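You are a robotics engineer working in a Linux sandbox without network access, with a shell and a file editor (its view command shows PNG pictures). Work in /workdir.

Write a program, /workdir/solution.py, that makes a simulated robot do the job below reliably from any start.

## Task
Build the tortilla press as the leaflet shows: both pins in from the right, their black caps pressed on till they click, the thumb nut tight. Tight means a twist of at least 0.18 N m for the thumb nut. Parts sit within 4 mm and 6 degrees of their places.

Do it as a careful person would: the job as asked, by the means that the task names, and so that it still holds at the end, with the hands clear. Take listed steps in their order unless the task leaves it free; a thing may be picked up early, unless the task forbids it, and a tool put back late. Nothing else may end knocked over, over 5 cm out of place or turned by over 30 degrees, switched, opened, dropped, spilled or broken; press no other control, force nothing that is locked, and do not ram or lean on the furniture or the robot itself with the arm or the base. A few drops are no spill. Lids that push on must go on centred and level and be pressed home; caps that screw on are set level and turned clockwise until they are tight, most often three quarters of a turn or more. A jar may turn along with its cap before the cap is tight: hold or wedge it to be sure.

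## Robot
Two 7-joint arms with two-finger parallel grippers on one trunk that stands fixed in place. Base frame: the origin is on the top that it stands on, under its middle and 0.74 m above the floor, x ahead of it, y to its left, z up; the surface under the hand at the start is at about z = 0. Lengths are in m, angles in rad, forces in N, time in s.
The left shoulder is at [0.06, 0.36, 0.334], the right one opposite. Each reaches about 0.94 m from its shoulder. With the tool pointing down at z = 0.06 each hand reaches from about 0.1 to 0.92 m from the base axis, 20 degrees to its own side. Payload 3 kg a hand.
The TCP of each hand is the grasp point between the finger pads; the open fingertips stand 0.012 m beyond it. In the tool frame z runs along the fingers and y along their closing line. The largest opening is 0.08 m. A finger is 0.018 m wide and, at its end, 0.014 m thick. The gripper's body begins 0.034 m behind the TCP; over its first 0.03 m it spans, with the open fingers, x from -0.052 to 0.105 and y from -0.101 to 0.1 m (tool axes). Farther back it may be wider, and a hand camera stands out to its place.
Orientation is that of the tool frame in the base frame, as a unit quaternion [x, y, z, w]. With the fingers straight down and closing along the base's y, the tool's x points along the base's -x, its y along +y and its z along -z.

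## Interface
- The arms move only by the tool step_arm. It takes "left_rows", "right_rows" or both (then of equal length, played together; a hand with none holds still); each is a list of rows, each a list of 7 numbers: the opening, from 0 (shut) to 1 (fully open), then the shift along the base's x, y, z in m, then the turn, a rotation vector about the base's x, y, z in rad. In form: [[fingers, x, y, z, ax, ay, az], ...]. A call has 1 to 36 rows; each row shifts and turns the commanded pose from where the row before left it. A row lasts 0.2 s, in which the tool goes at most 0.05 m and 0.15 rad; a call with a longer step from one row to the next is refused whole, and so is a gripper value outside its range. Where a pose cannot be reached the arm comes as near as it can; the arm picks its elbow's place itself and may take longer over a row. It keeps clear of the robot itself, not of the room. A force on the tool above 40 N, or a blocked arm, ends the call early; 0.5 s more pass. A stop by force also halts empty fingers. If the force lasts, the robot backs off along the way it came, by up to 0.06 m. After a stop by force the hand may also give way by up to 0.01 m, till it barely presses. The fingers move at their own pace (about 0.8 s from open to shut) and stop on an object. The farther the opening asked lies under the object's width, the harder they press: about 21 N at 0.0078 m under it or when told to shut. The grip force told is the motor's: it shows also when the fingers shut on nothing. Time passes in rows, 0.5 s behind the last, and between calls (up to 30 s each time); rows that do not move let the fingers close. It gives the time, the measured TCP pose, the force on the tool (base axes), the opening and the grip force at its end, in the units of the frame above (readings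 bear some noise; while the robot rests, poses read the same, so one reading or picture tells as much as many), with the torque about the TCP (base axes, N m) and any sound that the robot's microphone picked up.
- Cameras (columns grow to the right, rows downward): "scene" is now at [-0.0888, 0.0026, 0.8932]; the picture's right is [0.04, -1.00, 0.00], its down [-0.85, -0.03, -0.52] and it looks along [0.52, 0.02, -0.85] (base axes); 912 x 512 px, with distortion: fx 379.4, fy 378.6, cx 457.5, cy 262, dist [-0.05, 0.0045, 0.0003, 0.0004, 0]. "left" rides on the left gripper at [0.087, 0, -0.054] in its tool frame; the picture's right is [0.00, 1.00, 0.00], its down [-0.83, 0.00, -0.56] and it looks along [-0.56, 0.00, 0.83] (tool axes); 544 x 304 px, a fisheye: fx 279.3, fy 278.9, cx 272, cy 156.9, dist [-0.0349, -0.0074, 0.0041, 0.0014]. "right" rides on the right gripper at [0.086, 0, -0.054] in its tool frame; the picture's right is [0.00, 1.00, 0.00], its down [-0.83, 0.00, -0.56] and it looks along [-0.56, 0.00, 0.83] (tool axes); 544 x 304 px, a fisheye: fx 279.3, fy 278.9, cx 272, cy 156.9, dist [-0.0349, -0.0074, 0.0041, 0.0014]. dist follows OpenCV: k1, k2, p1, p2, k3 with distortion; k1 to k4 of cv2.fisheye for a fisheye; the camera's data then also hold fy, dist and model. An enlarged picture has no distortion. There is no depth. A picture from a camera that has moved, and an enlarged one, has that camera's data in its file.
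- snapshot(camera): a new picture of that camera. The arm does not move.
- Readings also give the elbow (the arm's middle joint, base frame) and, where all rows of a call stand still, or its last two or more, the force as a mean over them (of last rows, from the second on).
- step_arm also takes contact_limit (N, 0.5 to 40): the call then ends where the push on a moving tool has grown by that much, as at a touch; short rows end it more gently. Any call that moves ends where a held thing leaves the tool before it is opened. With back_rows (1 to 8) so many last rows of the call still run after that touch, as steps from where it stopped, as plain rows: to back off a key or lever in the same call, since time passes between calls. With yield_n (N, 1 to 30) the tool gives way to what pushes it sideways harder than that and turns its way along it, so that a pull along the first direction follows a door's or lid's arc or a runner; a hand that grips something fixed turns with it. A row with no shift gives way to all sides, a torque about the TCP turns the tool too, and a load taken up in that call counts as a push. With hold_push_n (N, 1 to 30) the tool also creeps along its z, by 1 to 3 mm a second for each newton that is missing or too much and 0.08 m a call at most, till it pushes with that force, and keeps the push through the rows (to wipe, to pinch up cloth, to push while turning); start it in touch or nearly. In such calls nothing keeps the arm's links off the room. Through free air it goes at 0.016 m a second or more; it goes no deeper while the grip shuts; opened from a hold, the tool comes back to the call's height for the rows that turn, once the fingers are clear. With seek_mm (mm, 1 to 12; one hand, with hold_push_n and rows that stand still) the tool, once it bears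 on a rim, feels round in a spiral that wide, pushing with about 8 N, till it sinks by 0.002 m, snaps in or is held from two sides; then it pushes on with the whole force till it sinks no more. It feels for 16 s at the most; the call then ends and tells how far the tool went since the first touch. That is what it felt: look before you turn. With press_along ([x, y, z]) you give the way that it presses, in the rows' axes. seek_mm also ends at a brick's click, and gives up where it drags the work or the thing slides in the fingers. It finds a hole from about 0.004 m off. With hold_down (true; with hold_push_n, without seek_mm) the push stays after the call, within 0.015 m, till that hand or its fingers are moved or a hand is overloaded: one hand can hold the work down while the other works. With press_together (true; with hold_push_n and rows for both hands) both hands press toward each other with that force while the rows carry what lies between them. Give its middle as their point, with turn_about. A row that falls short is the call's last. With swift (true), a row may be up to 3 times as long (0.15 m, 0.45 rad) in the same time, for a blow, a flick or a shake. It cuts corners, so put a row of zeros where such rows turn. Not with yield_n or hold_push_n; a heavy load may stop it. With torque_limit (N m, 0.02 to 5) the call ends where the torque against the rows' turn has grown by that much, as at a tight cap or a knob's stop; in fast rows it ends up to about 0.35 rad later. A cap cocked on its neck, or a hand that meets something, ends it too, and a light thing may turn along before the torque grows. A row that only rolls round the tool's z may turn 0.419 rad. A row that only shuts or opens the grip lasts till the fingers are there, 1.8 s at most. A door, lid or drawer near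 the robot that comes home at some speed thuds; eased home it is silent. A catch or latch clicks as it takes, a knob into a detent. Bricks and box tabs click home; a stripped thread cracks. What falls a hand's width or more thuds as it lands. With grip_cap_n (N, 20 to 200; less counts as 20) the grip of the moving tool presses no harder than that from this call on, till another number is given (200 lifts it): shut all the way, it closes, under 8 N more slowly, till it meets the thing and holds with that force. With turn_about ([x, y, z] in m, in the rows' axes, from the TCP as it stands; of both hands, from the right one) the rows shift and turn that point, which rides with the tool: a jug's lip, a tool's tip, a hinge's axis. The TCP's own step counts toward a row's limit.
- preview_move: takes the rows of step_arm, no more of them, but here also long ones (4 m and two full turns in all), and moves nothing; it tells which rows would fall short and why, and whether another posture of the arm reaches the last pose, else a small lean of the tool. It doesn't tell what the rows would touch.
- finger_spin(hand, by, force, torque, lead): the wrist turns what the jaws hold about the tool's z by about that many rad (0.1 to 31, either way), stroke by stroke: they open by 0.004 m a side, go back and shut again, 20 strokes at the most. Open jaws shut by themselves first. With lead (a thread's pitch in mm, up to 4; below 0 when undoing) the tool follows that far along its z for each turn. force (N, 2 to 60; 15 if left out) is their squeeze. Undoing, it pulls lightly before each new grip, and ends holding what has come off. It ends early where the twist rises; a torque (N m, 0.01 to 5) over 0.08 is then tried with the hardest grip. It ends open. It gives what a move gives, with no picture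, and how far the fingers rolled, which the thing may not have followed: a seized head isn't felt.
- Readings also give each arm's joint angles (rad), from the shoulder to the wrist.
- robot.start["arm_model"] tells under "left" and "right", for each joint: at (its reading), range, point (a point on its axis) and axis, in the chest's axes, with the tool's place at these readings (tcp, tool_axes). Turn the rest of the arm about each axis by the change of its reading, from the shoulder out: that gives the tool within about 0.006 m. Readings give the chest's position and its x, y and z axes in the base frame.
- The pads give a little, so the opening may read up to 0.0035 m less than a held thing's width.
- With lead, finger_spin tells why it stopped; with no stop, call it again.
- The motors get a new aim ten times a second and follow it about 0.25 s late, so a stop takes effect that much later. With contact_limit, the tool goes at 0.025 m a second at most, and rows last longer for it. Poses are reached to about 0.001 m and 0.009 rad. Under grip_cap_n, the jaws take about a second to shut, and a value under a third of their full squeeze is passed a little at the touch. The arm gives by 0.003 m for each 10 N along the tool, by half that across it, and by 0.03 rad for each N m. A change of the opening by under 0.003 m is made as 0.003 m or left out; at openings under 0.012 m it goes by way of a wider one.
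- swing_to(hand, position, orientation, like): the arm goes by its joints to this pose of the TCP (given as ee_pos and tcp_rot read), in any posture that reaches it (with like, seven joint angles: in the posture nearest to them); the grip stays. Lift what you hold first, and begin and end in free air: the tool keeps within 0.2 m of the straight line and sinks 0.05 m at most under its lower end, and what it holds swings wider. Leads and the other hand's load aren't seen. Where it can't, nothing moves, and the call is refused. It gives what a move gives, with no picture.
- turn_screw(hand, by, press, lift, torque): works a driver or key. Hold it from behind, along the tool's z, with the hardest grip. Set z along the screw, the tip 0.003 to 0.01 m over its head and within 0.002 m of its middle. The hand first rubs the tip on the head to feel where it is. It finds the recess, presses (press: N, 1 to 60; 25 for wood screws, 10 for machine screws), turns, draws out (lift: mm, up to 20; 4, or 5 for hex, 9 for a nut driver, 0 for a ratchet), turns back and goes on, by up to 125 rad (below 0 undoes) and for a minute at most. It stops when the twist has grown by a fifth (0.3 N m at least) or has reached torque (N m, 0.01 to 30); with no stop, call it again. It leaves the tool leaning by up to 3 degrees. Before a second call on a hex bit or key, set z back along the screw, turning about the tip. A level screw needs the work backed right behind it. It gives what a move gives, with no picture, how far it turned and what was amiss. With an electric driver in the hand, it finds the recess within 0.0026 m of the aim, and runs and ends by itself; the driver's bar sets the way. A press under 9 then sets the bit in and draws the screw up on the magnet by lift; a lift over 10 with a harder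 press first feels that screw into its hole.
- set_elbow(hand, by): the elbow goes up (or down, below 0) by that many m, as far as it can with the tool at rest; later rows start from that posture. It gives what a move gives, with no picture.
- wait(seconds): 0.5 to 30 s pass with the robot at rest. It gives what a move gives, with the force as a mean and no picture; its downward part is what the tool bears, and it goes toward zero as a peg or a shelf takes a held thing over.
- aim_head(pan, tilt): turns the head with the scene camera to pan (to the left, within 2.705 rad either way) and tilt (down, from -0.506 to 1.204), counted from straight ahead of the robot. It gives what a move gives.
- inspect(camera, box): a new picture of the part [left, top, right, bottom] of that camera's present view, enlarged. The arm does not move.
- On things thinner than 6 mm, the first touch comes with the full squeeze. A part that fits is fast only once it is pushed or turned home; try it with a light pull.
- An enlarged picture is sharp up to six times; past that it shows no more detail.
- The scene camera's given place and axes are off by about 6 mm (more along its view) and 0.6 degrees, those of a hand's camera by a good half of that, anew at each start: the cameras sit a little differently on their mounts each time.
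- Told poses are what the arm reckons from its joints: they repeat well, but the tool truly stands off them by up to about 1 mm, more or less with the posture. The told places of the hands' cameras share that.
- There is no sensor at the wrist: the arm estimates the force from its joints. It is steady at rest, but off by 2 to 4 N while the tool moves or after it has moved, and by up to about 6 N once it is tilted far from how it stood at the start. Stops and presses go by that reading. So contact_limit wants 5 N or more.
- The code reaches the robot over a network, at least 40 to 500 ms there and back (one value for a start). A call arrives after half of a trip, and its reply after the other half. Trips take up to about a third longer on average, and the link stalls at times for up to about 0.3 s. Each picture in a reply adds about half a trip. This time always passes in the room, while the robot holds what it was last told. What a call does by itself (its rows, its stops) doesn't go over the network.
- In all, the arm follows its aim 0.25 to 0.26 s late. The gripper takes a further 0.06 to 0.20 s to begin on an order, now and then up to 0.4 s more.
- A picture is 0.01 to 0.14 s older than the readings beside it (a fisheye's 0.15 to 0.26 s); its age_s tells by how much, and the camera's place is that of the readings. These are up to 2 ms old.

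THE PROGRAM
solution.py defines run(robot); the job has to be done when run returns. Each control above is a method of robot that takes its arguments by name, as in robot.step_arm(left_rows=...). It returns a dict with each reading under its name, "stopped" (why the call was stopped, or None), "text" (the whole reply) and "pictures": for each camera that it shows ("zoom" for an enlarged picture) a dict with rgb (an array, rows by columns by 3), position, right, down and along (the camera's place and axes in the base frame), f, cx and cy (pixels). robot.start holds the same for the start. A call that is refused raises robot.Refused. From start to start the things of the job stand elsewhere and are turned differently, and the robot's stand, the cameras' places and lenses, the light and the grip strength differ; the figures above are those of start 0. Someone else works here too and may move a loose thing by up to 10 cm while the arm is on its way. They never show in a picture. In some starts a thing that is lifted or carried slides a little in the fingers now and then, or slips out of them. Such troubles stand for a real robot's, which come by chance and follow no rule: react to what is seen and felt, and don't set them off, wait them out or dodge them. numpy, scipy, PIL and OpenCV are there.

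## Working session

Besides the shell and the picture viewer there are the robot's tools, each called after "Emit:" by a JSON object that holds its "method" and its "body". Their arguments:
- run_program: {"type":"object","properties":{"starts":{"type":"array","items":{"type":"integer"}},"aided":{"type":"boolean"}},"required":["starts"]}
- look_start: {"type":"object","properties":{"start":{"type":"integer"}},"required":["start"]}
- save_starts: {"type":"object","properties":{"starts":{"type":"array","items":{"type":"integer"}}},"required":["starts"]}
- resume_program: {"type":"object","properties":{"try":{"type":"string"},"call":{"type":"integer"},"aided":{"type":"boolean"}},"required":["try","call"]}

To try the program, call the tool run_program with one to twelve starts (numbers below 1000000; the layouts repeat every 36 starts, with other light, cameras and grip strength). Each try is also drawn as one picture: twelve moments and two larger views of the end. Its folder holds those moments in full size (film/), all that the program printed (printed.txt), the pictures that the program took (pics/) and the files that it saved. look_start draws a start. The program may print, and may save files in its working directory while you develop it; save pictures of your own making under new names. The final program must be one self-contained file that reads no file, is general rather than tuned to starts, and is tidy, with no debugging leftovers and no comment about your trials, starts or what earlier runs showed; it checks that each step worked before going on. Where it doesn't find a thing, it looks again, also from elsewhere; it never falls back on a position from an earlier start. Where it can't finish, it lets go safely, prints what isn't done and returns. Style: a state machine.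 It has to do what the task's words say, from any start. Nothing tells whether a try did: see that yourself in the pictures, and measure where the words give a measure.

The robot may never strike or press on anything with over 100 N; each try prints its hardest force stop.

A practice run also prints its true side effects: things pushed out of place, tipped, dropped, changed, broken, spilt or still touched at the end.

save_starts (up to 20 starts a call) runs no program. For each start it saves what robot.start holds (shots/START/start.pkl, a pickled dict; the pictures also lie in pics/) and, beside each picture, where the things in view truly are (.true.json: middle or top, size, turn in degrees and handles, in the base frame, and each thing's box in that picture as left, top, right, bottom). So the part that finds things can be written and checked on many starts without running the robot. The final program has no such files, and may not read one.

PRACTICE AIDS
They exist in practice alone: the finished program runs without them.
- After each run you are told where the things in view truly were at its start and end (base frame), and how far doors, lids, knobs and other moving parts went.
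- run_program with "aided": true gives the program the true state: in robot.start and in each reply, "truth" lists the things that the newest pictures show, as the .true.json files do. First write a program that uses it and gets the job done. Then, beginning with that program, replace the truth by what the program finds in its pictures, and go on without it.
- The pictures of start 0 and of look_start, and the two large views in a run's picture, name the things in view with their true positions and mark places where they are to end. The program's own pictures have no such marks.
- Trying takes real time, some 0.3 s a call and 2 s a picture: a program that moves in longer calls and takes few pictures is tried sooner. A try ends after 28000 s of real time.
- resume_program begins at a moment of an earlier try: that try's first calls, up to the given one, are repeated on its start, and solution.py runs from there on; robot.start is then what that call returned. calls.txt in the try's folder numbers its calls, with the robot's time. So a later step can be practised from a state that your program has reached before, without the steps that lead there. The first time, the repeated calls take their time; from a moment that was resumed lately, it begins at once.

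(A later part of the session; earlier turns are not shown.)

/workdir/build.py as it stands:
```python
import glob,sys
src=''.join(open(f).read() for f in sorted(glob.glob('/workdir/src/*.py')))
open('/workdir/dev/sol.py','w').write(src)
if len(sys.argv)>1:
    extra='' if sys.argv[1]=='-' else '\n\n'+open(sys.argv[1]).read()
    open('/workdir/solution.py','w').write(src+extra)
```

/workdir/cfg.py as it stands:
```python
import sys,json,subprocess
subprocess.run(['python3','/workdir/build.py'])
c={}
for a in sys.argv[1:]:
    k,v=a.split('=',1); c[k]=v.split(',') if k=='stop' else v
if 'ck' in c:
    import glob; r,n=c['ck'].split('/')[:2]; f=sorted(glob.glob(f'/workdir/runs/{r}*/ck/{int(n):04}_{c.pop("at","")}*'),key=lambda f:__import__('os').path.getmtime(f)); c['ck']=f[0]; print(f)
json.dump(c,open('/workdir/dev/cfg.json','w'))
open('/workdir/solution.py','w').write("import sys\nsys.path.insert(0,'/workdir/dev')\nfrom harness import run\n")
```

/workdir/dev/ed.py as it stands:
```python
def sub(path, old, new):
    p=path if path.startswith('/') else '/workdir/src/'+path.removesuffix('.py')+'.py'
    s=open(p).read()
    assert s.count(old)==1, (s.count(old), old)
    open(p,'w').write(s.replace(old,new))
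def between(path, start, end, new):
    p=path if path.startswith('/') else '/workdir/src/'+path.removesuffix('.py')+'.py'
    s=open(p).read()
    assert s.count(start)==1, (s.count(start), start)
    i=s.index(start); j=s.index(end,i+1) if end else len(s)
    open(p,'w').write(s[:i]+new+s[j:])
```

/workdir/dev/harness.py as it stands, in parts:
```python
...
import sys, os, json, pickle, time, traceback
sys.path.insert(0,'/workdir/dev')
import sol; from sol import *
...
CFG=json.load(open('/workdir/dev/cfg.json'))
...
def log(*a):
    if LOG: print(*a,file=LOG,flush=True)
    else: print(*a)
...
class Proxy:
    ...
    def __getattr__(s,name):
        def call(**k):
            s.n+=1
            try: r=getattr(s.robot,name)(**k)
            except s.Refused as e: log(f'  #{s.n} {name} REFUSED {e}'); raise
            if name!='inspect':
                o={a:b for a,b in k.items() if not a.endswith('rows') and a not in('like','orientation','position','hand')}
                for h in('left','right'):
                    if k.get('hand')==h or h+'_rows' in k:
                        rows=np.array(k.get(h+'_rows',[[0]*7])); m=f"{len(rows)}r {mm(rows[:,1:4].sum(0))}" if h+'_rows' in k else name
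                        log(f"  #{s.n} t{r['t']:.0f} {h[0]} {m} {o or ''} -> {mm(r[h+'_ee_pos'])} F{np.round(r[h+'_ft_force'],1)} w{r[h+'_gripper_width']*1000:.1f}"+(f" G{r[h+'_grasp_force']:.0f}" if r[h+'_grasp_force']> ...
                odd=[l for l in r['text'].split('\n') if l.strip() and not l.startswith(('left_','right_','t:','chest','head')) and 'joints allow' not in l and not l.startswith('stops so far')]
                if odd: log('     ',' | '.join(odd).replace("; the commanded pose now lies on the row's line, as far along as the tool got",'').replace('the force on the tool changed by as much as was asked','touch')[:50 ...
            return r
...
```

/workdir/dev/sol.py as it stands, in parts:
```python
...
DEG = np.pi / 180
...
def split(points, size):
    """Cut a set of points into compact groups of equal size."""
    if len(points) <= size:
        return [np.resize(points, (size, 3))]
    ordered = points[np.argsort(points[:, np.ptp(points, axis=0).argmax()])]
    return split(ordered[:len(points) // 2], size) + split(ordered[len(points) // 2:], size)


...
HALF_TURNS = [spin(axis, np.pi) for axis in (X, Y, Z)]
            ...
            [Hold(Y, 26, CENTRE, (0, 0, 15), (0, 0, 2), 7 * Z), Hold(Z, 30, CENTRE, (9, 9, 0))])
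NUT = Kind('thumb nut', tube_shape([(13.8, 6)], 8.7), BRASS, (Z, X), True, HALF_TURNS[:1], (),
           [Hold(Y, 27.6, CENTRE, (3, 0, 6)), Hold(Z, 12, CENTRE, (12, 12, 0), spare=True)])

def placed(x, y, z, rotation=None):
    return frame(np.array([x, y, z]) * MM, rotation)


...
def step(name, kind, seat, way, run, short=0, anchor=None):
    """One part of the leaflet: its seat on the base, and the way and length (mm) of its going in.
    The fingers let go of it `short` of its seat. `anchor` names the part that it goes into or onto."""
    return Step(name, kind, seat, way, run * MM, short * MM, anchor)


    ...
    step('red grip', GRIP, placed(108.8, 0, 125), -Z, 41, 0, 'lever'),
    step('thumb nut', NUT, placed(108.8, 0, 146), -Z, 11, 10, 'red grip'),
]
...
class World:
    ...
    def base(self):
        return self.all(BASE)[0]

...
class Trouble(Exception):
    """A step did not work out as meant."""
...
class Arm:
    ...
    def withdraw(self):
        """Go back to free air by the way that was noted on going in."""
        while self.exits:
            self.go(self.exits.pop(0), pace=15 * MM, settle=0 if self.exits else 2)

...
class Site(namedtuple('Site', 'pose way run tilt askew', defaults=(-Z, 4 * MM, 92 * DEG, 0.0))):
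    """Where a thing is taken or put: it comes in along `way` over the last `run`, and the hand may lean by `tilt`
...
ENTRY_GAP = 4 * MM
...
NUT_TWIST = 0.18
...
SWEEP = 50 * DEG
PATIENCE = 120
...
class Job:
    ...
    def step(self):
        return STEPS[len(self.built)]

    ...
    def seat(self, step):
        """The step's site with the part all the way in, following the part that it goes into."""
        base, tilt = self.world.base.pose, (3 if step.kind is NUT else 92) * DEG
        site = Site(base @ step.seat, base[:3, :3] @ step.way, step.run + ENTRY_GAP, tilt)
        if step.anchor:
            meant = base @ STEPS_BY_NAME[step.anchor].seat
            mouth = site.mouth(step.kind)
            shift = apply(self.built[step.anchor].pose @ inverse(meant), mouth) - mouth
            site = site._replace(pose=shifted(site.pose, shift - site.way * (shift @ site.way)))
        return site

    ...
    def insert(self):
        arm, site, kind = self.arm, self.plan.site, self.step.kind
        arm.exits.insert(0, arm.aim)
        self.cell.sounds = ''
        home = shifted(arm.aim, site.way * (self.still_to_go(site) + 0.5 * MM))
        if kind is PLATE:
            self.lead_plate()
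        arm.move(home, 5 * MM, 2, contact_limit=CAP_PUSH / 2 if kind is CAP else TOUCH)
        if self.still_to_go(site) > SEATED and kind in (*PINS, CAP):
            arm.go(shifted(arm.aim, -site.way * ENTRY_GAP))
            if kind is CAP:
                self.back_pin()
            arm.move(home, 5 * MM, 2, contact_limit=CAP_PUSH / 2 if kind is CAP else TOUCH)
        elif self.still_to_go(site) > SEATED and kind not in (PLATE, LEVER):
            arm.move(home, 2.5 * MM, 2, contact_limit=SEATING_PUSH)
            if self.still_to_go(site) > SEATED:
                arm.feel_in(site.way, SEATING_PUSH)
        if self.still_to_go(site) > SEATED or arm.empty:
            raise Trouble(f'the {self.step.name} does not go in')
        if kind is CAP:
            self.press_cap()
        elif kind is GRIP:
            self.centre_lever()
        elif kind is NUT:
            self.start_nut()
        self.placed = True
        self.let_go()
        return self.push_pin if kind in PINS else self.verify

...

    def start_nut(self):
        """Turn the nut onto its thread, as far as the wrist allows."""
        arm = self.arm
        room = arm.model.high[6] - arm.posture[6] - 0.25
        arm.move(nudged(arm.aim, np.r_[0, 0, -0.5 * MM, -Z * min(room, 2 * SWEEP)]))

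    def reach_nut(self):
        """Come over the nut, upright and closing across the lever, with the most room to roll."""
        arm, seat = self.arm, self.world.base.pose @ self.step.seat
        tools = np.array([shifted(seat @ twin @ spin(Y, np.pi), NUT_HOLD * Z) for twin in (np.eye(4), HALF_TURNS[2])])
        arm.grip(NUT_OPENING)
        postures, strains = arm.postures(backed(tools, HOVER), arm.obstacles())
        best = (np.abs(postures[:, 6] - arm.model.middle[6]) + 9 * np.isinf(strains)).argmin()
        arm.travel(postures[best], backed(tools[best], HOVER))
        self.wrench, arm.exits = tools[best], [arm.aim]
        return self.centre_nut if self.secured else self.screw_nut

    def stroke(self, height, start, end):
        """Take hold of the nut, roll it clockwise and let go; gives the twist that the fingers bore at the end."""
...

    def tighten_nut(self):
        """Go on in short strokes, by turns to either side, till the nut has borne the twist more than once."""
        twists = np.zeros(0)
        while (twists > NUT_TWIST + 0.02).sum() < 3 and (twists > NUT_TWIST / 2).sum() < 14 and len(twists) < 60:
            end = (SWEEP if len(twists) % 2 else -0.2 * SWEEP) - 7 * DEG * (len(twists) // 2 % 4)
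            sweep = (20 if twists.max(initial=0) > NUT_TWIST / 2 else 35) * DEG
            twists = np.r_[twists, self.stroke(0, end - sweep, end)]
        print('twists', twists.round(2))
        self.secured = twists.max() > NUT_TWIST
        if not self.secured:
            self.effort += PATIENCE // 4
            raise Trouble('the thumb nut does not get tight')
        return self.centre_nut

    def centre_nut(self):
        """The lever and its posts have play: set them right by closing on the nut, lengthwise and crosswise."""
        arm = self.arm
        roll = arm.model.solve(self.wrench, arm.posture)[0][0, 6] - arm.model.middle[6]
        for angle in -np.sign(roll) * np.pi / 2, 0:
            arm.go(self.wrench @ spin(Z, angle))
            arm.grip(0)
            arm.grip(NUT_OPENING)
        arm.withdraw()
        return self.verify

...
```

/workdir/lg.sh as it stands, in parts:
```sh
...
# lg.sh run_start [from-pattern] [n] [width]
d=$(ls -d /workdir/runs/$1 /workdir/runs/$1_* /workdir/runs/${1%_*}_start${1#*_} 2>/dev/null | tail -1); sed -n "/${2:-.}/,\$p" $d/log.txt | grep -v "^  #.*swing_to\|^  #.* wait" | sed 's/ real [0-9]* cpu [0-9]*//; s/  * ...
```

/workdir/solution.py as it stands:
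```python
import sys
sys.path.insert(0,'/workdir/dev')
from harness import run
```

```bash
cd /workdir; python3 - <<'E'
import glob,re,collections
G={}
for r in sorted(glob.glob('runs/*')):
    try: t=open(r+'/log.txt').read()
    except: continue
    g=[int(x) for x in re.findall(r' G(\d+)',t)]
    if g: G[int(r.split('start')[1])]=collections.Counter(g).most_common(1)[0][0]
print(G); print(sorted(G.values()))
E
sed -n 235,335p src/40_find.py; cat src/35_world.py
```

```text
{0: 21, 13: 33, 14: 27, 4: 31, 7: 29, 8: 30, 27: 42, 1: 34, 30: 16, 22: 20, 6: 31, 39: 20, 41: 31, 43: 28, 45: 24, 46: 38, 47: 23, 48: 37, 57: 26}
[16, 20, 20, 21, 23, 24, 26, 27, 28, 29, 30, 31, 31, 31, 33, 34, 37, 38, 42]
        return seen

    def scores(self, kind, places, rotations, seen, thorough=False):
        scores = np.zeros((len(rotations), len(places)), np.float32)
        for chart, shown in zip(self.charts, seen):
            if shown.any():
                scores[:, shown] += chart.scores(kind, places[shown], rotations, thorough)
        return scores / (seen.sum(0) + 0.3)

    def scan(self, kind, up):
        """The best poses, with their scores, among all places and all turns about the upright."""
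        flat = kind.corners - np.outer(kind.corners @ up, up)
        count = int(np.ceil(2 * np.pi * np.linalg.norm(flat, axis=1).max() / (1.5 * kind.step)))
        yaws = np.arange(1 if kind.turned and up[2] else count) * 2 * np.pi / count
        if any(abs(up @ twin[:3, :3] @ up - 1) < 1e-6 for twin in kind.twins[1:]):
            yaws = yaws[yaws < np.pi]
        rotations = [kind.resting(up, 0 * Z, yaw)[:3, :3] for yaw in yaws]
        places = self.places(kind, up)
        hints = np.array([chart.hints(kind, places, self.world.things) if kind.holds else np.ones(len(places))
                          for chart in self.charts])
        places, hints = places[hints.max(0) > 0.5], hints[:, hints.max(0) > 0.5]
        tile = np.clip(0.8 * kind.step / np.ptp(kind.corners @ up), 0.05, 0.3) if kind.holds else 0.3
        tiles = np.round(places / (tile, tile, 0.02)) @ (1, 100, 10000)
        for label in np.unique(tiles):
            group = places[tiles == label]
            seen = self.seen_from(kind, group)
            keep = (hints[:, tiles == label] * seen).sum(0) > 0.5 * np.maximum(seen.sum(0), 1)
            scores = self.scores(kind, group[keep], rotations, seen[:, keep])
            for _ in range(3):
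                if scores.max(initial=0) > 0.2:
                    turned, i = np.unravel_index(scores.argmax(), scores.shape)
                    yield scores[turned, i], frame(group[keep][i], rotations[turned])
                    scores[:, np.linalg.norm(group[keep, :2] - group[keep][i, :2], axis=1) < 3 * kind.step] = 0

    def sharpen(self, kind, pose):
        """The best pose close to a rough one, with its score."""
        offsets = np.arange(-4, 5) * kind.step / 3
        lowest = apply(pose, kind.corners)[:, 2].min()
        lifts = [k * 6 * MM for k in (0, -1, -2, 1) if k == 0 or kind.holds and lowest + k * 6 * MM > -MM]
        places = pose[:3, 3] + np.stack(np.meshgrid(offsets, offsets, lifts), -1).reshape(-1, 3)
        yaws = [0] if kind.turned and abs(pose[2, 2]) > 0.9 else offsets[[4, 1, 2, 3, 5, 6, 7]] * 1.3 / kind.radius
        rotations = [turn(Z * yaw) @ pose[:3, :3] for yaw in yaws]
        seen = self.seen_from(kind, pose[None, :3, 3]).repeat(len(places), 1)
        scores = self.scores(kind, places, rotations, seen, True)
        turned, i = np.unravel_index(scores.argmax(), scores.shape)
        return scores[turned, i], frame(places[i], rotations[turned])

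    def settle(self, kind, pose, reach=None, limber=1):
        """Fit such a thing from that pose on; gives it with its score."""
        screen = self.world.solids()
        thing = Thing(kind, pose)
        views = choose_views(self.views, thing, screen)
        matches, reach = [Match(view, thing) for view in views], reach or 0.5 * kind.step + 2 * MM
        thing.believe((0.02, 0.02, self.doubt), (self.doubt, self.doubt, 10 * DEG))
        fit(matches, [thing], screen, reach * np.array([1, 0.7]))
        if kind.holds:
            thing.believe(3 * MM, limber * 12 * DEG * min(1, 25 * MM / kind.radius))
        fit(matches, [thing], screen, reach * np.array([0.6, 0.4, 0.28, 0.2]))
        return self.rated(thing)

    def rated(self, thing):
        world, kind = self.world, thing.kind
        screen = world.screen() if kind.holds else world.solids()
        rivals = [other for other in world.things if other.solids.distances(thing.position[None]).min() < 0.06]
        edges, colour, worth = support(thing, choose_views(self.views, thing, screen), screen,
                                       max(MM, 0.009 * kind.radius), rivals if kind is DOWEL else None)
        thing.score = edges * min(1, 0.5 + colour) * min(1, 0.6 + 0.25 * worth)
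        if kind.holds:
            core = apply(thing.pose, thing.shape.core)
            clash = (world.solids().distances(core).min(0) < -MM) | (core[:, 2] < -MM)
            seated = any(np.linalg.norm(seat[:3, 3] - thing.position) < 4 * MM for seat in world.seats(kind))
            thing.score += 0.22 * seated - world.distrust(thing)
            thing.score *= clash.mean() <= (0.55 if seated else 0)
        return thing

    def polished(self, thing):
        """The best fit among the thing, its look-alikes and some leaning poses."""
        kind, best = thing.kind, thing
        others = [thing.pose @ alike for alike in kind.lookalikes]
        if kind.holds and thing.score < SURE:
            others += [nudged(thing.pose, np.r_[0, 0, MM, 22 * DEG * axis]) for axis in (X, Y, -X, -Y)]
        for pose in others:
            other = self.settle(kind, pose, limber=2)
            best = other if other.score > best.score else best
        again = self.settle(kind, best.pose, 2 * MM, limber=2)
        return again if again.score > best.score - 0.03 else best

    def candidates(self, kind):
        """Fitted poses for such a thing: in the seats that are made for it, and wherever else it seems to be."""
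        seats = [*self.world.seats(kind), *self.tips]
        found = [self.settle(kind, seat, 2 * MM) for seat in seats]
        if sum(thing.score > SURE for thing in found) < self.wanted.count(kind):
            for pose in self.guesses(kind):
                found.append(self.settle(kind, pose))
                sure = [thing.position for thing in found if thing.score > SURE]
                apart = sum(all(np.linalg.norm(p - q) > 10 * MM for q in sure[:i]) for i, p in enumerate(sure))
                if len(found) >= len(seats) + (3 if apart >= self.wanted.count(kind) else 14 if kind.holds else 4):
                    break
        return found

    def find(self, kinds, least=SURE):


class Thing(Estimate):
    """Something on the table."""

    def __init__(self, kind, pose):
        super().__init__(pose, kind.shape)
        self.kind, self.fitted, self.score = kind, False, 0.0

    @property
    def corners(self):
        return apply(self.pose, self.kind.corners)


class World:
    """The room's fixed obstacles, the things on the table, and the places where a thing was looked for in vain."""

    def __init__(self):
        self.room, self.things, self.misses = Solids(), [], []

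    def solids(self, *ignored):
        return Solids.join([thing.solids for thing in self.things if thing not in ignored])

    def obstacles(self, *ignored):
        return Solids.join([self.room, self.solids(*ignored)])

    def screen(self):
        """What may hide a place from a camera."""
        return Solids.join([self.solids(), *(stand.solids.grown(6 * MM) for stand in self.all(LEAFLET))])

    def distrust(self, thing):
        """A demerit for a thing at a place where it was missed before, or at a socket that is made for others."""
        sockets = [seat[:2, 3] for kind in (SHORT_POST, DOWEL) if not self.seats(thing.kind) for seat in self.seats(kind)]
        return 0.12 * (sum(np.linalg.norm(miss - thing.position) < 10 * MM for miss in self.misses)
                       + sum(np.linalg.norm(socket - thing.position[:2]) < 8 * MM for socket in sockets))

    @property
    def base(self):
        return self.all(BASE)[0]

    @property
    def press(self):
        return [self.base, *self.base.riders]

    def all(self, kind):
        return [thing for thing in self.things if thing.kind is kind]

    def level_under(self, thing, *ignored):
        """The height of the level surface that is nearest under the thing."""
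        corners = thing.corners
        bottom = corners[:, 2].min()
        foot = corners[corners[:, 2] < bottom + 2 * MM].mean(0)
        solids = self.solids(thing, *ignored)
        tops = solids.poses[:, 2, 3] + solids.halves[:, 2]
        under = (np.abs(solids.local(foot[None])[:, 0, :2]) < solids.halves[:, :2]).all(1)
        return tops[under & (solids.poses[:, 2, 2] > 0.99) & (tops < bottom + 3 * MM)].max(initial=0)

    def seats(self, kind):
        return [board.pose @ seat for board in self.things for seat in board.kind.seats.get(kind, ())]

    def at_rest(self, thing, doubt, *ignored):
        """The thing's pose set level on its surface or in its seat, if it's within `doubt` of that."""
        kind, pose = thing.kind, thing.pose
        up = pose[2, :3]
        if kind.turned and abs(up[2]) < 0.5:
            face, bottom = unit(up * (1, 1, 0)), -np.hypot(*kind.corners[:, :2].T).max()
        else:
            face = np.round(up)
            bottom = (kind.corners @ face).min()
        seats = [seat[2, 3] for seat in self.seats(kind) if np.linalg.norm(seat[:3, 3] - thing.position) < 8 * MM]
        height = seats[0] if seats else self.level_under(thing, *ignored) - bottom
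        if angle_between(face, up) < doubt / max(kind.radius, 20 * MM) and abs(pose[2, 3] - height) < doubt:
            return frame((*pose[:2, 3], height), turn_onto(pose[:3, :3] @ face, Z) @ pose[:3, :3])
        return pose
```

```bash
cd /workdir; cat > /tmp/e.py <<'E'
import sys; sys.path.insert(0,'/workdir/dev')
from ed import *
sub('20_parts',"""BRASS, (Z, X), True, HALF_TURNS[:1], (),
           [Hold""","""BRASS, (Z, X), True, (), (),
           [Hold""")
sub('90_job',"""        base, tilt = self.world.base.pose, (3 if step.kind is NUT else 92) * DEG
        site = Site(base @ step.seat, base[:3, :3] @ step.way, step.run + ENTRY_GAP, tilt)
""","""        base = self.world.base.pose
        site = Site(base @ step.seat, base[:3, :3] @ step.way, step.run + ENTRY_GAP)
""")
sub('90_job',"""        elif kind is NUT:
            self.start_nut()
""","")
between('90_job',"    def start_nut(self):","    def reach_nut(self):","")
between('90_job',"    def tighten_nut(self):","    def centre_nut(self):",'''    def tighten_nut(self):
        """Go on in short strokes, by turns to either side, till the nut has borne the twist more than once.
        The strokes end at ever different angles to the nut's flats."""
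        twists, resisted = np.zeros(0), 0
        while (twists > NUT_TWIST + 0.02).sum() < 3 and resisted < 14 and len(twists) < 80:
            end = SWEEP - len(twists) % 2 * 60 * DEG - len(twists) * 11 % 30 * DEG
            twists = np.r_[twists, self.stroke(0, end - (20 if resisted > 1 else 35) * DEG, end)]
            resisted = (twists > NUT_TWIST / 2).sum()
        print('twists', twists.round(2))
        self.secured = twists.max() > NUT_TWIST and resisted > 2
        if self.secured:
            return self.centre_nut
        self.effort += PATIENCE // 5
        if resisted < 5:
            return self.upend_nut
        raise Trouble('the thumb nut does not get tight')

    def upend_nut(self):
        """A nut that spins freely has not taken the thread: it is to go on the other way up."""
        self.arm.withdraw()
        self.part.pose, self.placed = self.part.pose @ HALF_TURNS[0], False
        return self.choose

''')
E
python3 /tmp/e.py; python3 - <<'E'
p='/workdir/dev/harness.py'; t=open(p).read()
t=t.replace("            if name!='inspect':\n","            if CFG.get('truth') and name=='inspect':\n                for x in r.get('truth',[]):\n                    if CFG['truth'] in x['name']: log('   TRUTH',{k:v for k,v in x.items() if k in('name','centre','yaw','tilt')})\n            if name!='inspect':\n")
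open(p,'w').write(t)
E
sed -n 525,536p runs/039_start41/calls.txt | cut -c1-150; python3 cfg.py ck=039_start41/529 at=reach_nut state=upend_nut truth=nut keep=1
```

```text
525 807.6 s inspect
526 807.7 s inspect
527 809.8 s step_arm
528 811.8 s swing_to
529 813.2 s wait
530 815.2 s step_arm
531 816.9 s step_arm
532 819.1 s step_arm
533 820.3 s step_arm
534 821.6 s step_arm
535 822.8 s step_arm
536 825.0 s step_arm
['/workdir/runs/039_start41/ck/0529_reach_nut.pkl']
```

Emit:
{"method": "resume_program", "body": {"try": "039_start41", "call": 526, "aided": true}}

```text
start 41: the program ran to its end; ended at 1864 s after 587 calls; force stops 0; side effects: none; picture: runs/040_start41/film.png
truly, at the start (base frame, m): short post middle [0.622, -0.363, 0.019], turned 83.0 degrees; tall post middle [0.573, -0.238, 0.058], turned 87.0 degrees; short post middle [0.662, -0.145, 0.029], turned 85.0 degrees; tall post middle [0.576, -0.178, 0.058], turned 87.0 degrees; press plate middle [0.43, -0.26, 0.027], turned 87.0 degrees; dowel middle [0.285, 0.265, 0.018], turned -30.0 degrees; dowel middle [0.367, 0.155, 0.024], turned -17.0 degrees; pressure block middle [0.446, 0.203, 0.013], turned 77.0 degrees; press lever middle [0.5, 0.29, 0.038], turned 180.0 degrees; red grip middle [0.337, 0.369, 0.021], turned -9.0 degrees; long pin middle [0.62, 0.288, 0.022], turned 68.0 degrees; short pin middle [0.565, 0.256, 0.022], turned 85.0 degrees; thumb nut middle [0.286, 0.449, 0.006], turned -42.0 degrees; pin cap middle [0.67, -0.355, 0.009], turned 90.0 degrees; pin cap middle [0.627, -0.199, 0.015], turned -100.0 degrees; post board middle [0.491, -0.263, 0.013], turned 87.0 degrees
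truly, at the end (base frame, m): short post middle [0.582, -0.044, 0.037], turned -90.0 degrees; tall post middle [0.382, 0.001, 0.064], turned 90.0 degrees; short post middle [0.582, 0.092, 0.037], turned 90.0 degrees; tall post middle [0.382, 0.048, 0.064], turned 90.0 degrees; press plate middle [0.504, 0.023, 0.053], turned 90.0 degrees; dowel middle [0.488, -0.015, 0.076], turned 92.0 degrees; dowel middle [0.488, 0.061, 0.076], turned -1.0 degrees; pressure block middle [0.489, 0.023, 0.081], turned 90.0 degrees; press lever middle [0.486, 0.025, 0.12], turned 89.0 degrees; red grip middle [0.588, 0.023, 0.125], turned 142.0 degrees; long pin middle [0.583, 0.023, 0.042], turned 81.0 degrees; short pin middle [0.382, 0.025, 0.099], turned 180.0 degrees; thumb nut middle [0.588, 0.024, 0.146], turned 114.0 degrees; pin cap middle [0.583, -0.068, 0.042], turned 0.0 degrees; pin cap middle [0.382, -0.02, 0.099], turned 180.0 degrees; pin board middle [0.49, 0.284, 0.012], turned 90.0 degrees
Trouble: the thumb nut is not where it was
Trouble: the hand did not get to the thumb nut
twists [ 0.    0.    0.01 -0.01  0.    0.    0.    0.01  0.    0.    0.01  0.01  0.   -0.01  0.01  0.01  0.    0.01  0.    0.   -0.01 -0.01  0.   -0.02  0.    0.01  0.    0.    0.07  0.01  0.01  0.04 -0.01
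  0.    0.    0.02  0.    0.    0.    0.    0.    0.01  0.01  0.   -0.01 -0.02  0.01  0.    0.   -0.01  0.01 -0.03 -0.02  0.    0.01 -0.01 -0.01  0.    0.01  0.   -0.01  0.   -0.01  0.06 -0.01 -0.01
  0.01 -0.01  0.   -0.01  0.   -0.01 -0.02 -0.01  0.    0.    0.01  0.01  0.01 -0.01]
twists [ 0.05  0.   -0.02 -0.01  0.02 -0.01  0.    0.    0.    0.02  0.08  0.15  0.01  0.3  -0.07  0.21  0.3 ]
built 15
```

```bash
cd /workdir; grep -v "^  #.* 1r \[0. 0. 0.\]\|^  #.* [0-9]*r \[0. 0. 0.\]" runs/040_start41/log.txt | sed 's/ real [0-9]* cpu [0-9]*//; s/  */ /g; s/\[ /[/g' | cut -c1-170 | head -150
```

```text
== #529 upend_nut [thumb nut]
== #529 choose [thumb nut]
 plan thumb nut [588.4 25. 146.2] 10s right 4.7 g 0.1 (0, 1, 250, 0) pick 1.2/70 place 0.5/20 [675. -70. 13.3]
== #529 approach [thumb nut]
 #531 t817 r swing_to -> [563.3 -18.5 208.9] F[2. 0.5 1.1] w43.7 
 #532 t819 r swing_to -> [598.1 -35.1 168. ] F[1.7 1.3 5. ] w43.7 
 TRUTH {'name': 'thumb nut', 'centre': [0.603, 0.133, 0.009], 'yaw': 55.0, 'tilt': 165}
 resight thumb nut False 0.97 d [0. 0. 0.] [0. 0. 0.] at [588.4 25. 146.2] [-0. 0. -1.]
PRINT Trouble: the thumb nut is not where it was
== #534 recover [thumb nut]
== #534 search [thumb nut]
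 #535 t823 r swing_to -> [419.5 -360.3 420.2] F[3.4 -1. 2.3] w43.7 
 #537 t827 l swing_to -> [590.2 25.2 293.3] F[0.2 2.5 1.5] w43.7 
 TRUTH {'name': 'thumb nut', 'centre': [0.603, 0.133, 0.009], 'yaw': 55.0, 'tilt': 165}
 #540 t833 l swing_to -> [625.2 24.2 288.5] F[-1. 1.9 -0.5] w43.7 
 TRUTH {'name': 'thumb nut', 'centre': [0.603, 0.133, 0.009], 'yaw': 55.0, 'tilt': 165}
 resight thumb nut False 0.97 d [0. 0. 0.] [0. 0. 0.] at [588.4 25. 146.2] [-0. 0. -1.]
 find 0s MISSING ['thumb nut'] leads
 find 0s MISSING ['thumb nut'] leads
 find 0s MISSING ['thumb nut'] leads
 #543 t840 l swing_to -> [419.7 359.8 419.9] F[2.7 1.5 0.2] w43.7 
 TRUTH {'name': 'thumb nut', 'centre': [0.603, 0.133, 0.009], 'yaw': 55.0, 'tilt': 165}
 TRUTH {'name': 'thumb nut', 'centre': [0.603, 0.133, 0.009], 'yaw': 55.0, 'tilt': 165}
 TRUTH {'name': 'thumb nut', 'centre': [0.603, 0.133, 0.009], 'yaw': 55.0, 'tilt': 165}
 TRUTH {'name': 'thumb nut', 'centre': [0.603, 0.133, 0.009], 'yaw': 55.0, 'tilt': 165}
 TRUTH {'name': 'thumb nut', 'centre': [0.603, 0.133, 0.009], 'yaw': 55.0, 'tilt': 165}
 TRUTH {'name': 'thumb nut', 'centre': [0.603, 0.133, 0.009], 'yaw': 55.0, 'tilt': 165}
 TRUTH {'name': 'thumb nut', 'centre': [0.603, 0.133, 0.009], 'yaw': 55.0, 'tilt': 165}
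 TRUTH {'name': 'thumb nut', 'centre': [0.603, 0.133, 0.009], 'yaw': 55.0, 'tilt': 165}
 TRUTH {'name': 'thumb nut', 'centre': [0.603, 0.133, 0.009], 'yaw': 55.0, 'tilt': 165}
 find 1s thumb nut 0.85 [603 134 10] 
== #553 choose [thumb nut]
 plan thumb nut [602.7 133.7 10.3] 1s left 1.8 g 0.5 (0, 1, 40, 0) pick 0.7/26 place 0.5/40 
== #553 approach [thumb nut]
 #555 t848 l swing_to -> [601.6 163.4 70.9] F[1.1 2. 0.8] w43.7 
 TRUTH {'name': 'thumb nut', 'centre': [0.603, 0.133, 0.009], 'yaw': 55.0, 'tilt': 165}
 resight thumb nut True 0.97 d [-0.8 -0.1 -0.7] [1.6 1.4 0.3] at [601.9 133.5 9.6] [0.03 -0.26 0.96]
 #558 t851 l 6r [0.1 -14.4 -27.2] -> [602.4 149.5 44.1] F[0.9 1.5 0.5] w43.7 
 TRUTH {'name': 'thumb nut', 'centre': [0.603, 0.133, 0.009], 'yaw': 55.0, 'tilt': 165}
 resight thumb nut True 0.94 d [-0.1 -0.2 -0.3] [-2.2 3.7 1.1] at [601.8 133.3 9.3] [0.1 -0.22 0.97]
== #559 grasp [thumb nut]
 #560 t853 l 5r [1.8 1.1 -1. ] -> [604.1 150.4 42.9] F[-0.1 1.1 -0.2] w43.7 
 #561 t855 l 4r [-1.9 -13.6 -26.6] {'contact_limit': 8} -> [603.7 140.9 24.1] F[0.8 0. 1.1] w43.7 STOP
 stopped in row 2 (left hand): touch
PRINT Trouble: the hand did not get to the thumb nut
== #561 recover [thumb nut]
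 #562 t856 l 6r [-0.5 22.9 47.1] -> [602.4 163.6 70.9] F[-0.4 0.6 -0.6] w43.7 
== #562 search [thumb nut]
 #563 t858 l swing_to -> [601.4 135.3 156.4] F[1.1 1.1 -1.4] w43.7 
 TRUTH {'name': 'thumb nut', 'centre': [0.603, 0.133, 0.009], 'yaw': 55.0, 'tilt': 165}
 #566 t865 l swing_to -> [616.8 167.5 151.5] F[-1.3 1.5 -0.7] w43.7 
 TRUTH {'name': 'thumb nut', 'centre': [0.603, 0.133, 0.009], 'yaw': 55.0, 'tilt': 165}
 resight thumb nut True 0.78 d [1.1 0.3 0.4] [-2.1 -9.5 -2. ] at [602.8 133.6 9.7] [-0.07 -0.19 0.98]
== #568 choose [thumb nut]
 plan thumb nut [602.8 133.6 9.7] 1s left 2.5 g 1.2 (0, 1, 340, 0) pick 1.1/11 place 0.1/20 
== #568 approach [thumb nut]
 #570 t870 l swing_to -> [616.6 135.4 79.2] F[-0.6 2.3 -0.6] w43.7 
 TRUTH {'name': 'thumb nut', 'centre': [0.603, 0.133, 0.009], 'yaw': 55.0, 'tilt': 165}
 resight thumb nut True 0.94 d [0.5 -0.9 0.2] [3.9 3.9 1. ] at [603.3 132.8 9.8] [-0. -0.26 0.97]
 #573 t873 l 6r [-2.7 -4.3 -29.9] -> [613.6 131.6 49.2] F[-1.6 1.1 -0.7] w43.7 
 TRUTH {'name': 'thumb nut', 'centre': [0.603, 0.133, 0.009], 'yaw': 55.0, 'tilt': 165}
 resight thumb nut True 0.93 d [-0.3 -0.2 -0.4] [-0. 0.2 0. ] at [603. 132.6 9.5] [-0. -0.25 0.97]
== #574 grasp [thumb nut]
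 #575 t876 l 5r [-8.1 0.8 -29.3] {'contact_limit': 8} -> [606.8 132.4 20.7] F[0.5 1.9 2.1] w43.7 
 #577 t879 l 5r [0. 0. 44.] -> [606.4 132. 63.9] F[0.1 1.8 -1.5] w26.6 G31 
== #577 carry [thumb nut]
 TRUTH {'name': 'thumb nut', 'centre': [0.604, 0.133, 0.054], 'yaw': 54.0, 'tilt': 165}
 load True 0.92 d [-0. 0.5 -0.1] [0. -0.1 -0. ]
 #579 t881 l swing_to -> [598.9 58.5 215.4] F[-0.4 0.9 -0.5] w26.6 G31 
 #580 t882 l swing_to -> [590.3 27.9 210.7] F[0.4 2.1 -0.7] w26.6 G30 
== #581 line_up [thumb nut]
 TRUTH {'name': 'thumb nut', 'centre': [0.588, 0.026, 0.201], 'yaw': 63.0, 'tilt': 180}
 load True 0.90 d [0. -0.1 -0.1] [-0. -0.1 0. ]
 TRUTH {'name': 'thumb nut', 'centre': [0.588, 0.026, 0.201], 'yaw': 63.0, 'tilt': 180}
 register 0.65 253/404 843/1286 d [1.1 0. 0. ] [-0.1 -0. -0.4] at [480.2 24. 0.3] head [0.6 -0.5 0.3]
 confirm red grip 0.77 0.92/0.26/0.6 0.89/0.43/0.7 off [-1.9 0.3 0.2] [-0. 0.3 0. ]
 #584 t886 l 6r [-0.3 -1. -40. ] -> [589.8 26.9 171.1] F[-0.5 1.1 -0.6] w26.6 G31 
 TRUTH {'name': 'thumb nut', 'centre': [0.588, 0.025, 0.161], 'yaw': 63.0, 'tilt': 180}
 load True 0.92 d [0. 0. -0.] [-0. -0. 0.]
 TRUTH {'name': 'thumb nut', 'centre': [0.588, 0.025, 0.161], 'yaw': 63.0, 'tilt': 180}
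 register 0.69 337/468 791/1190 d [0.1 0.1 0. ] [0. -0. 0.] at [480.3 24.1 0.3] head [0.5 -0.5 0.5]
 confirm red grip 0.71 0.93/0.26/0.6 0.95/0.26/0.3 off [-1.8 0.3 0.3] [0.1 0.2 0. ]
== #586 insert [thumb nut]
 #587 t888 l 4r [0. 0. -5.5] {'contact_limit': 8} -> [590. 26.8 166.2] F[1.1 2.1 1.4] w26.6 G31 
 #589 t891 l 6r [13.8 15.1 56.4] -> [603.5 41.8 222.4] F[-0.2 2.1 -0.2] w43.7 
== #589 verify [thumb nut]
 TRUTH {'name': 'thumb nut', 'centre': [0.589, 0.026, 0.153], 'yaw': 67.0, 'tilt': 145}
 TRUTH {'name': 'thumb nut', 'centre': [0.589, 0.026, 0.153], 'yaw': 67.0, 'tilt': 145}
 register 0.69 264/356 821/1226 d [-0.4 -0.3 -0.2] [-0. -0. 0.] at [479.9 23.8 0.1] head [0.2 -0.6 0.4]
 confirm red grip 0.60 0.90/0.09/0.5 0.89/0.26/0.5 off [-2. 0.5 0. ] [0.2 0. 0. ]
 confirm thumb nut 0.51 0.53/0.83/0.7 0.50/0.38/0.8 off [-2.1 0.4 0. ] [-0.1 0.2 -0. ]
== #591 reach_nut [thumb nut]
 #593 t897 l swing_to -> [588.7 23.5 213.6] F[0. 2.9 -0.6] w43.7 
== #594 screw_nut [thumb nut]
== #594 tighten_nut [thumb nut]
 #595 t900 l 3r [0. 0. -60.] -> [588.9 23.6 153.9] F[0.5 2.2 0.5] w43.7 
PRINT twists [0. 0. 0.01 -0.01 0. 0. 0. 0.01 0. 0. 0.01 0.01 0. -0.01 0.01 0.01 0. 0.01 0. 0. -0.01 -0.01 0. -0.02 0. 0.01 0. 0. 0.07 0.01 0.01 0.04 -0.01
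 0. 0. 0.02 0. 0. 0. 0. 0. 0.01 0.01 0. -0.01 -0.02 0.01 0. 0. -0.01 0.01 -0.03 -0.02 0. 0.01 -0.01 -0.01 0. 0.01 0. -0.01 0. -0.01 0.06 -0.01 -0.01
 0.01 -0.01 0. -0.01 0. -0.01 -0.02 -0.01 0. 0. 0.01 0.01 0.01 -0.01]
== #914 upend_nut [thumb nut]
 #915 t1464 l 8r [0. 0. 60.] -> [588.8 24. 213.9] F[1.5 0.6 -1.3] w44.4 
== #915 choose [thumb nut]
 plan thumb nut [588.6 23.5 146.2] 10s right 4.6 g 0.1 (0, 1, 110, 0) pick 1.4/70 place 0.4/20 [675. -70. 13.3]
== #915 approach [thumb nut]
 #916 t1476 l swing_to -> [419.7 360.2 419.9] F[1.6 1.2 0.2] w44.4 
 #919 t1483 r swing_to -> [618.8 -29.9 168.7] F[2. 0.4 4.3] w43.7 
 TRUTH {'name': 'thumb nut', 'centre': [0.589, 0.023, 0.146], 'yaw': 129.0, 'tilt': 180}
 resight thumb nut True 0.99 d [0.3 -0.6 0.1] [0. 0. 0.] at [589. 22.8 146.3] [0. 0. -1.]
 #922 t1486 r 5r [-13.7 23.8 -10.2] -> [605.2 -5.6 158.5] F[2.4 -0.3 4.1] w43.7 
 TRUTH {'name': 'thumb nut', 'centre': [0.589, 0.023, 0.146], 'yaw': 129.0, 'tilt': 180}
 resight thumb nut True 0.97 d [-0.2 0.5 0.1] [0. -0. 0.] at [588.8 23.3 146.4] [0. 0. -1.]
== #923 grasp [thumb nut]
 #924 t1488 r 5r [-14.1 24.9 -10.2] {'contact_limit': 8} -> [591.3 19.2 148.4] F[1.8 -0.2 4.9] w43.7 
 #926 t1492 r 6r [0. 0. 55.] -> [591.1 19.5 203.5] F[0.8 -0.3 2. ] w27.0 G31 
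== #926 carry [thumb nut]
 TRUTH {'name': 'thumb nut', 'centre': [0.589, 0.024, 0.201], 'yaw': 129.0, 'tilt': 180}
 load True 0.95 d [-0.1 0. -0.1] [-0. -0.1 0.1]
 #928 t1496 r swing_to -> [640.4 -41.8 288.3] F[2.4 1. -1.1] w27.0 G31 
 #929 t1497 r swing_to -> [677.3 -69.7 61.9] F[2.1 -1.6 -0.5] w27.0 G31 
== #930 lay_down [thumb nut]
 TRUTH {'name': 'thumb nut', 'centre': [0.675, -0.07, 0.057], 'yaw': 89.0, 'tilt': 90}
 load True 0.75 d [0.1 -0. 0.1] [-0. -0. 0.]
 #932 t1500 r 1r [0.1 0. 0.1] -> [677.5 -69.9 62.2] F[2.2 -1.6 -0.4] w27.0 G31 
 #933 t1503 r 4r [0. 0. -44.5] {'contact_limit': 8} -> [677.7 -69.9 18.2] F[2.9 0.3 3.6] w27.0 G31 
 #935 t1506 r 7r [20.7 0. 56.3] -> [697.8 -70. 73.9] F[2.6 0.7 -0.9] w44.0 
== #935 choose [thumb nut]
 plan thumb nut [675.7 -69.9 13.4] 0s right 2.4 g 0.4 (0, 1, 280, 0) pick 0.4/10 place 1.6/80 
== #935 approach [thumb nut]
 #937 t1512 r swing_to -> [664.2 -69.2 78. ] F[0.5 -0.1 3. ] w44.0 
 TRUTH {'name': 'thumb nut', 'centre': [0.675, -0.069, 0.014], 'yaw': 90.0, 'tilt': 90}
 resight thumb nut True 0.92 d [-1.4 2. 0.4] [-0. 0.1 0.3] at [674.3 -67.9 13.8] [-1. -0.01 -0. ]
 #940 t1515 r 5r [4. 2. -29.1] -> [668.3 -67.8 48.8] F[2. -0.1 2.1] w44.0 
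 TRUTH {'name': 'thumb nut', 'centre': [0.675, -0.069, 0.014], 'yaw': 90.0, 'tilt': 90}
 resight thumb nut True 0.82 d [0. -0.1 0.2] [0. -0. -0.] at [674.4 -68. 14. ] [-1. -0.01 -0. ]
== #941 grasp [thumb nut]
 #942 t1518 r 4r [5.2 -0.1 -29.4] {'contact_limit': 8} -> [673.8 -68.4 18.6] F[1.5 0.3 2.1] w44.0 
 #944 t1522 r 5r [0. 0. 44.] -> [673.4 -67.9 62.9] F[-0.2 -0.5 -0.4] w27.4 G31 
== #944 carry [thumb nut]
 TRUTH {'name': 'thumb nut', 'centre': [0.674, -0.068, 0.058], 'yaw': 90.0, 'tilt': 90}
 load True 0.63 d [-0.2 -0.2 -0.2] [-0. -0. 0.]
 #946 t1525 r swing_to -> [595.3 -13. 206.9] F[4. 1. 1.5] w27.4 G32 
 #947 t1526 r swing_to -> [589.9 21. 201.4] F[2.9 -0.6 3.9] w27.4 G31 
== #948 line_up [thumb nut]
 TRUTH {'name': 'thumb nut', 'centre': [0.587, 0.024, 0.201], 'yaw': 130.0, 'tilt': 0}
 load True 0.81 d [-0.2 0.1 -0.3] [0. -0. -0.1]
 TRUTH {'name': 'thumb nut', 'centre': [0.587, 0.024, 0.201], 'yaw': 130.0, 'tilt': 0}
 register 0.70 138/195 894/1285 d [-0. 0.7 -0.6] [0. 0.1 0.2] at [479.9 24.5 -0.5] head [-0.1 -0.2 -0. ]
 confirm red grip 0.83 0.84/0.57/0.6 0.82/0.47/0.7 off [-0.9 -0.3 0.3] [0.1 0.3 0. ]
 #951 t1530 r 6r [1.2 0.5 -40.9] -> [590.6 21.5 160.8] F[1.3 -0.2 5.2] w27.4 G31 
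 TRUTH {'name': 'thumb nut', 'centre': [0.588, 0.025, 0.16], 'yaw': 130.0, 'tilt': 0}
```

```bash
cd /workdir; sed -n '/#951/,$p' runs/040_start41/log.txt | grep -v "^  #.* 1r \[0. 0. 0.\]\|^  #.* [0-9]*r \[0. 0. 0.\]" | sed 's/ real [0-9]* cpu [0-9]*//; s/  */ /g; s/\[ /[/g' | cut -c1-150 | grep -v "^ #.*1[0-9]r" | head -50
```

```text
 #951 t1530 r 6r [1.2 0.5 -40.9] -> [590.6 21.5 160.8] F[1.3 -0.2 5.2] w27.4 G31 
 TRUTH {'name': 'thumb nut', 'centre': [0.588, 0.025, 0.16], 'yaw': 130.0, 'tilt': 0}
 load True 0.64 d [-0. -0. 0.] [-0. -0.1 0.2]
 TRUTH {'name': 'thumb nut', 'centre': [0.588, 0.025, 0.16], 'yaw': 130.0, 'tilt': 0}
 register 0.71 97/122 821/1164 d [0.5 -1.9 0.2] [-0. -0. -0.1] at [480.4 22.7 -0.3] head [0.5 -1.9 0.2]
 confirm red grip 0.92 0.96/0.63/0.4 0.89/0.06/0.2 off [-0.4 0.4 0.2] [0.2 0.1 -0. ]
 #954 t1533 r 5r [0.9 -1.4 0.2] -> [592. 20.3 160.4] F[1.4 1. 4.8] w27.4 G31 
 TRUTH {'name': 'thumb nut', 'centre': [0.589, 0.024, 0.16], 'yaw': 130.0, 'tilt': 0}
 load True 0.62 d [0. -0. 0.1] [-0. -0.1 0. ]
 TRUTH {'name': 'thumb nut', 'centre': [0.589, 0.024, 0.16], 'yaw': 130.0, 'tilt': 0}
 register 0.74 113/122 831/1168 d [-0.5 0.5 -0.2] [0. 0. 0.] at [479.9 23.2 -0.4] head [-0. -1.4 0. ]
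 confirm red grip 0.93 0.96/0.68/0.4 0.91/0.04/0.1 off [-0.1 0.1 0.4] [0.1 0.1 0. ]
== #956 insert [thumb nut]
 #957 t1536 r 4r [0. 0. -5.2] {'contact_limit': 8} -> [591.9 19.4 155.3] F[2.1 -0.1 4.1] w27.4 G31 
 #959 t1538 r 7r [41.5 -42. 10.4] -> [632.9 -22. 166. ] F[2.5 -0.8 4.4] w43.3 
== #959 verify [thumb nut]
 TRUTH {'name': 'thumb nut', 'centre': [0.589, 0.023, 0.153], 'yaw': 130.0, 'tilt': 0}
 TRUTH {'name': 'thumb nut', 'centre': [0.589, 0.023, 0.153], 'yaw': 130.0, 'tilt': 0}
 register 0.70 103/126 846/1221 d [-0.4 0.2 0.1] [-0. -0. -0.] at [479.6 23.4 -0.3] head [-0.2 -1.1 -0.2]
 confirm red grip 0.83 0.92/0.59/0.5 0.89/0.18/0.4 off [0.4 -1. 0.3] [0.1 0.1 0. ]
 confirm thumb nut 0.79 0.92/0.52/0.9 0.82/0.80/1.0 off [0.8 -0.9 7.7] [-0.2 -0.3 -0. ]
== #961 reach_nut [thumb nut]
 #963 t1544 r swing_to -> [594.1 7.2 361.3] F[2.9 0.6 0.6] w43.3 
 #964 t1546 r swing_to -> [588.8 23.5 213.1] F[2.3 0.1 2.1] w43.3 
== #965 screw_nut [thumb nut]
 #966 t1549 r 8r [0. 0. -52.5] -> [588.3 23.2 160.8] F[1.3 0.3 2.7] w43.3 
== #1037 tighten_nut [thumb nut]
 #1038 t1728 r 6r [0. 0. -1.6] -> [588.5 23.3 152.4] F[0. -0.1 0.4] w44.0 
PRINT twists [0.05 0. -0.02 -0.01 0.02 -0.01 0. 0. 0. 0.02 0.08 0.15 0.01 0.3 -0.07 0.21 0.3 ]
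== #1105 centre_nut [thumb nut]
 #1112 t1859 r 7r [0. 0. 60.] -> [588.1 23.1 213.4] F[2. 0.9 0.2] w44.0 
== #1112 verify [thumb nut]
 TRUTH {'name': 'thumb nut', 'centre': [0.588, 0.024, 0.146], 'yaw': 114.0, 'tilt': 0}
 TRUTH {'name': 'thumb nut', 'centre': [0.588, 0.024, 0.146], 'yaw': 114.0, 'tilt': 0}
 register 0.68 152/202 786/1176 d [-0.7 1. 0.4] [0. -0. 0.1] at [478.9 24.4 0.1] head [-0.6 -0.2 -0.1]
 confirm red grip 0.53 0.95/0.05/0.1 0.94/0.07/0.2 off [0.3 -0.6 -0.2] [-0.1 0.2 0. ]
 confirm thumb nut 0.93 0.93/0.79/0.8 0.90/0.55/0.0 off [1. -0.4 -0.1] [-0. 0.2 0. ]
== #1114 tick_off [thumb nut]
== #1114 finish [end]
 #1115 t1862 r swing_to -> [420. -359.8 419.8] F[1.2 0.4 3.1] w44.0 
== #1116 end built 15
```

```bash
cd /workdir; cat > /tmp/e.py <<'E'
import sys; sys.path.insert(0,'/workdir/dev')
from ed import *
sub('20_parts',"placed(108.8, 0, 146), -Z, 11, 10, 'red grip')","placed(108.8, 0, 146), -Z, 11, 8.5, 'red grip')")
E
python3 /tmp/e.py; python3 cfg.py keep=1
```

```text
(no output)
```

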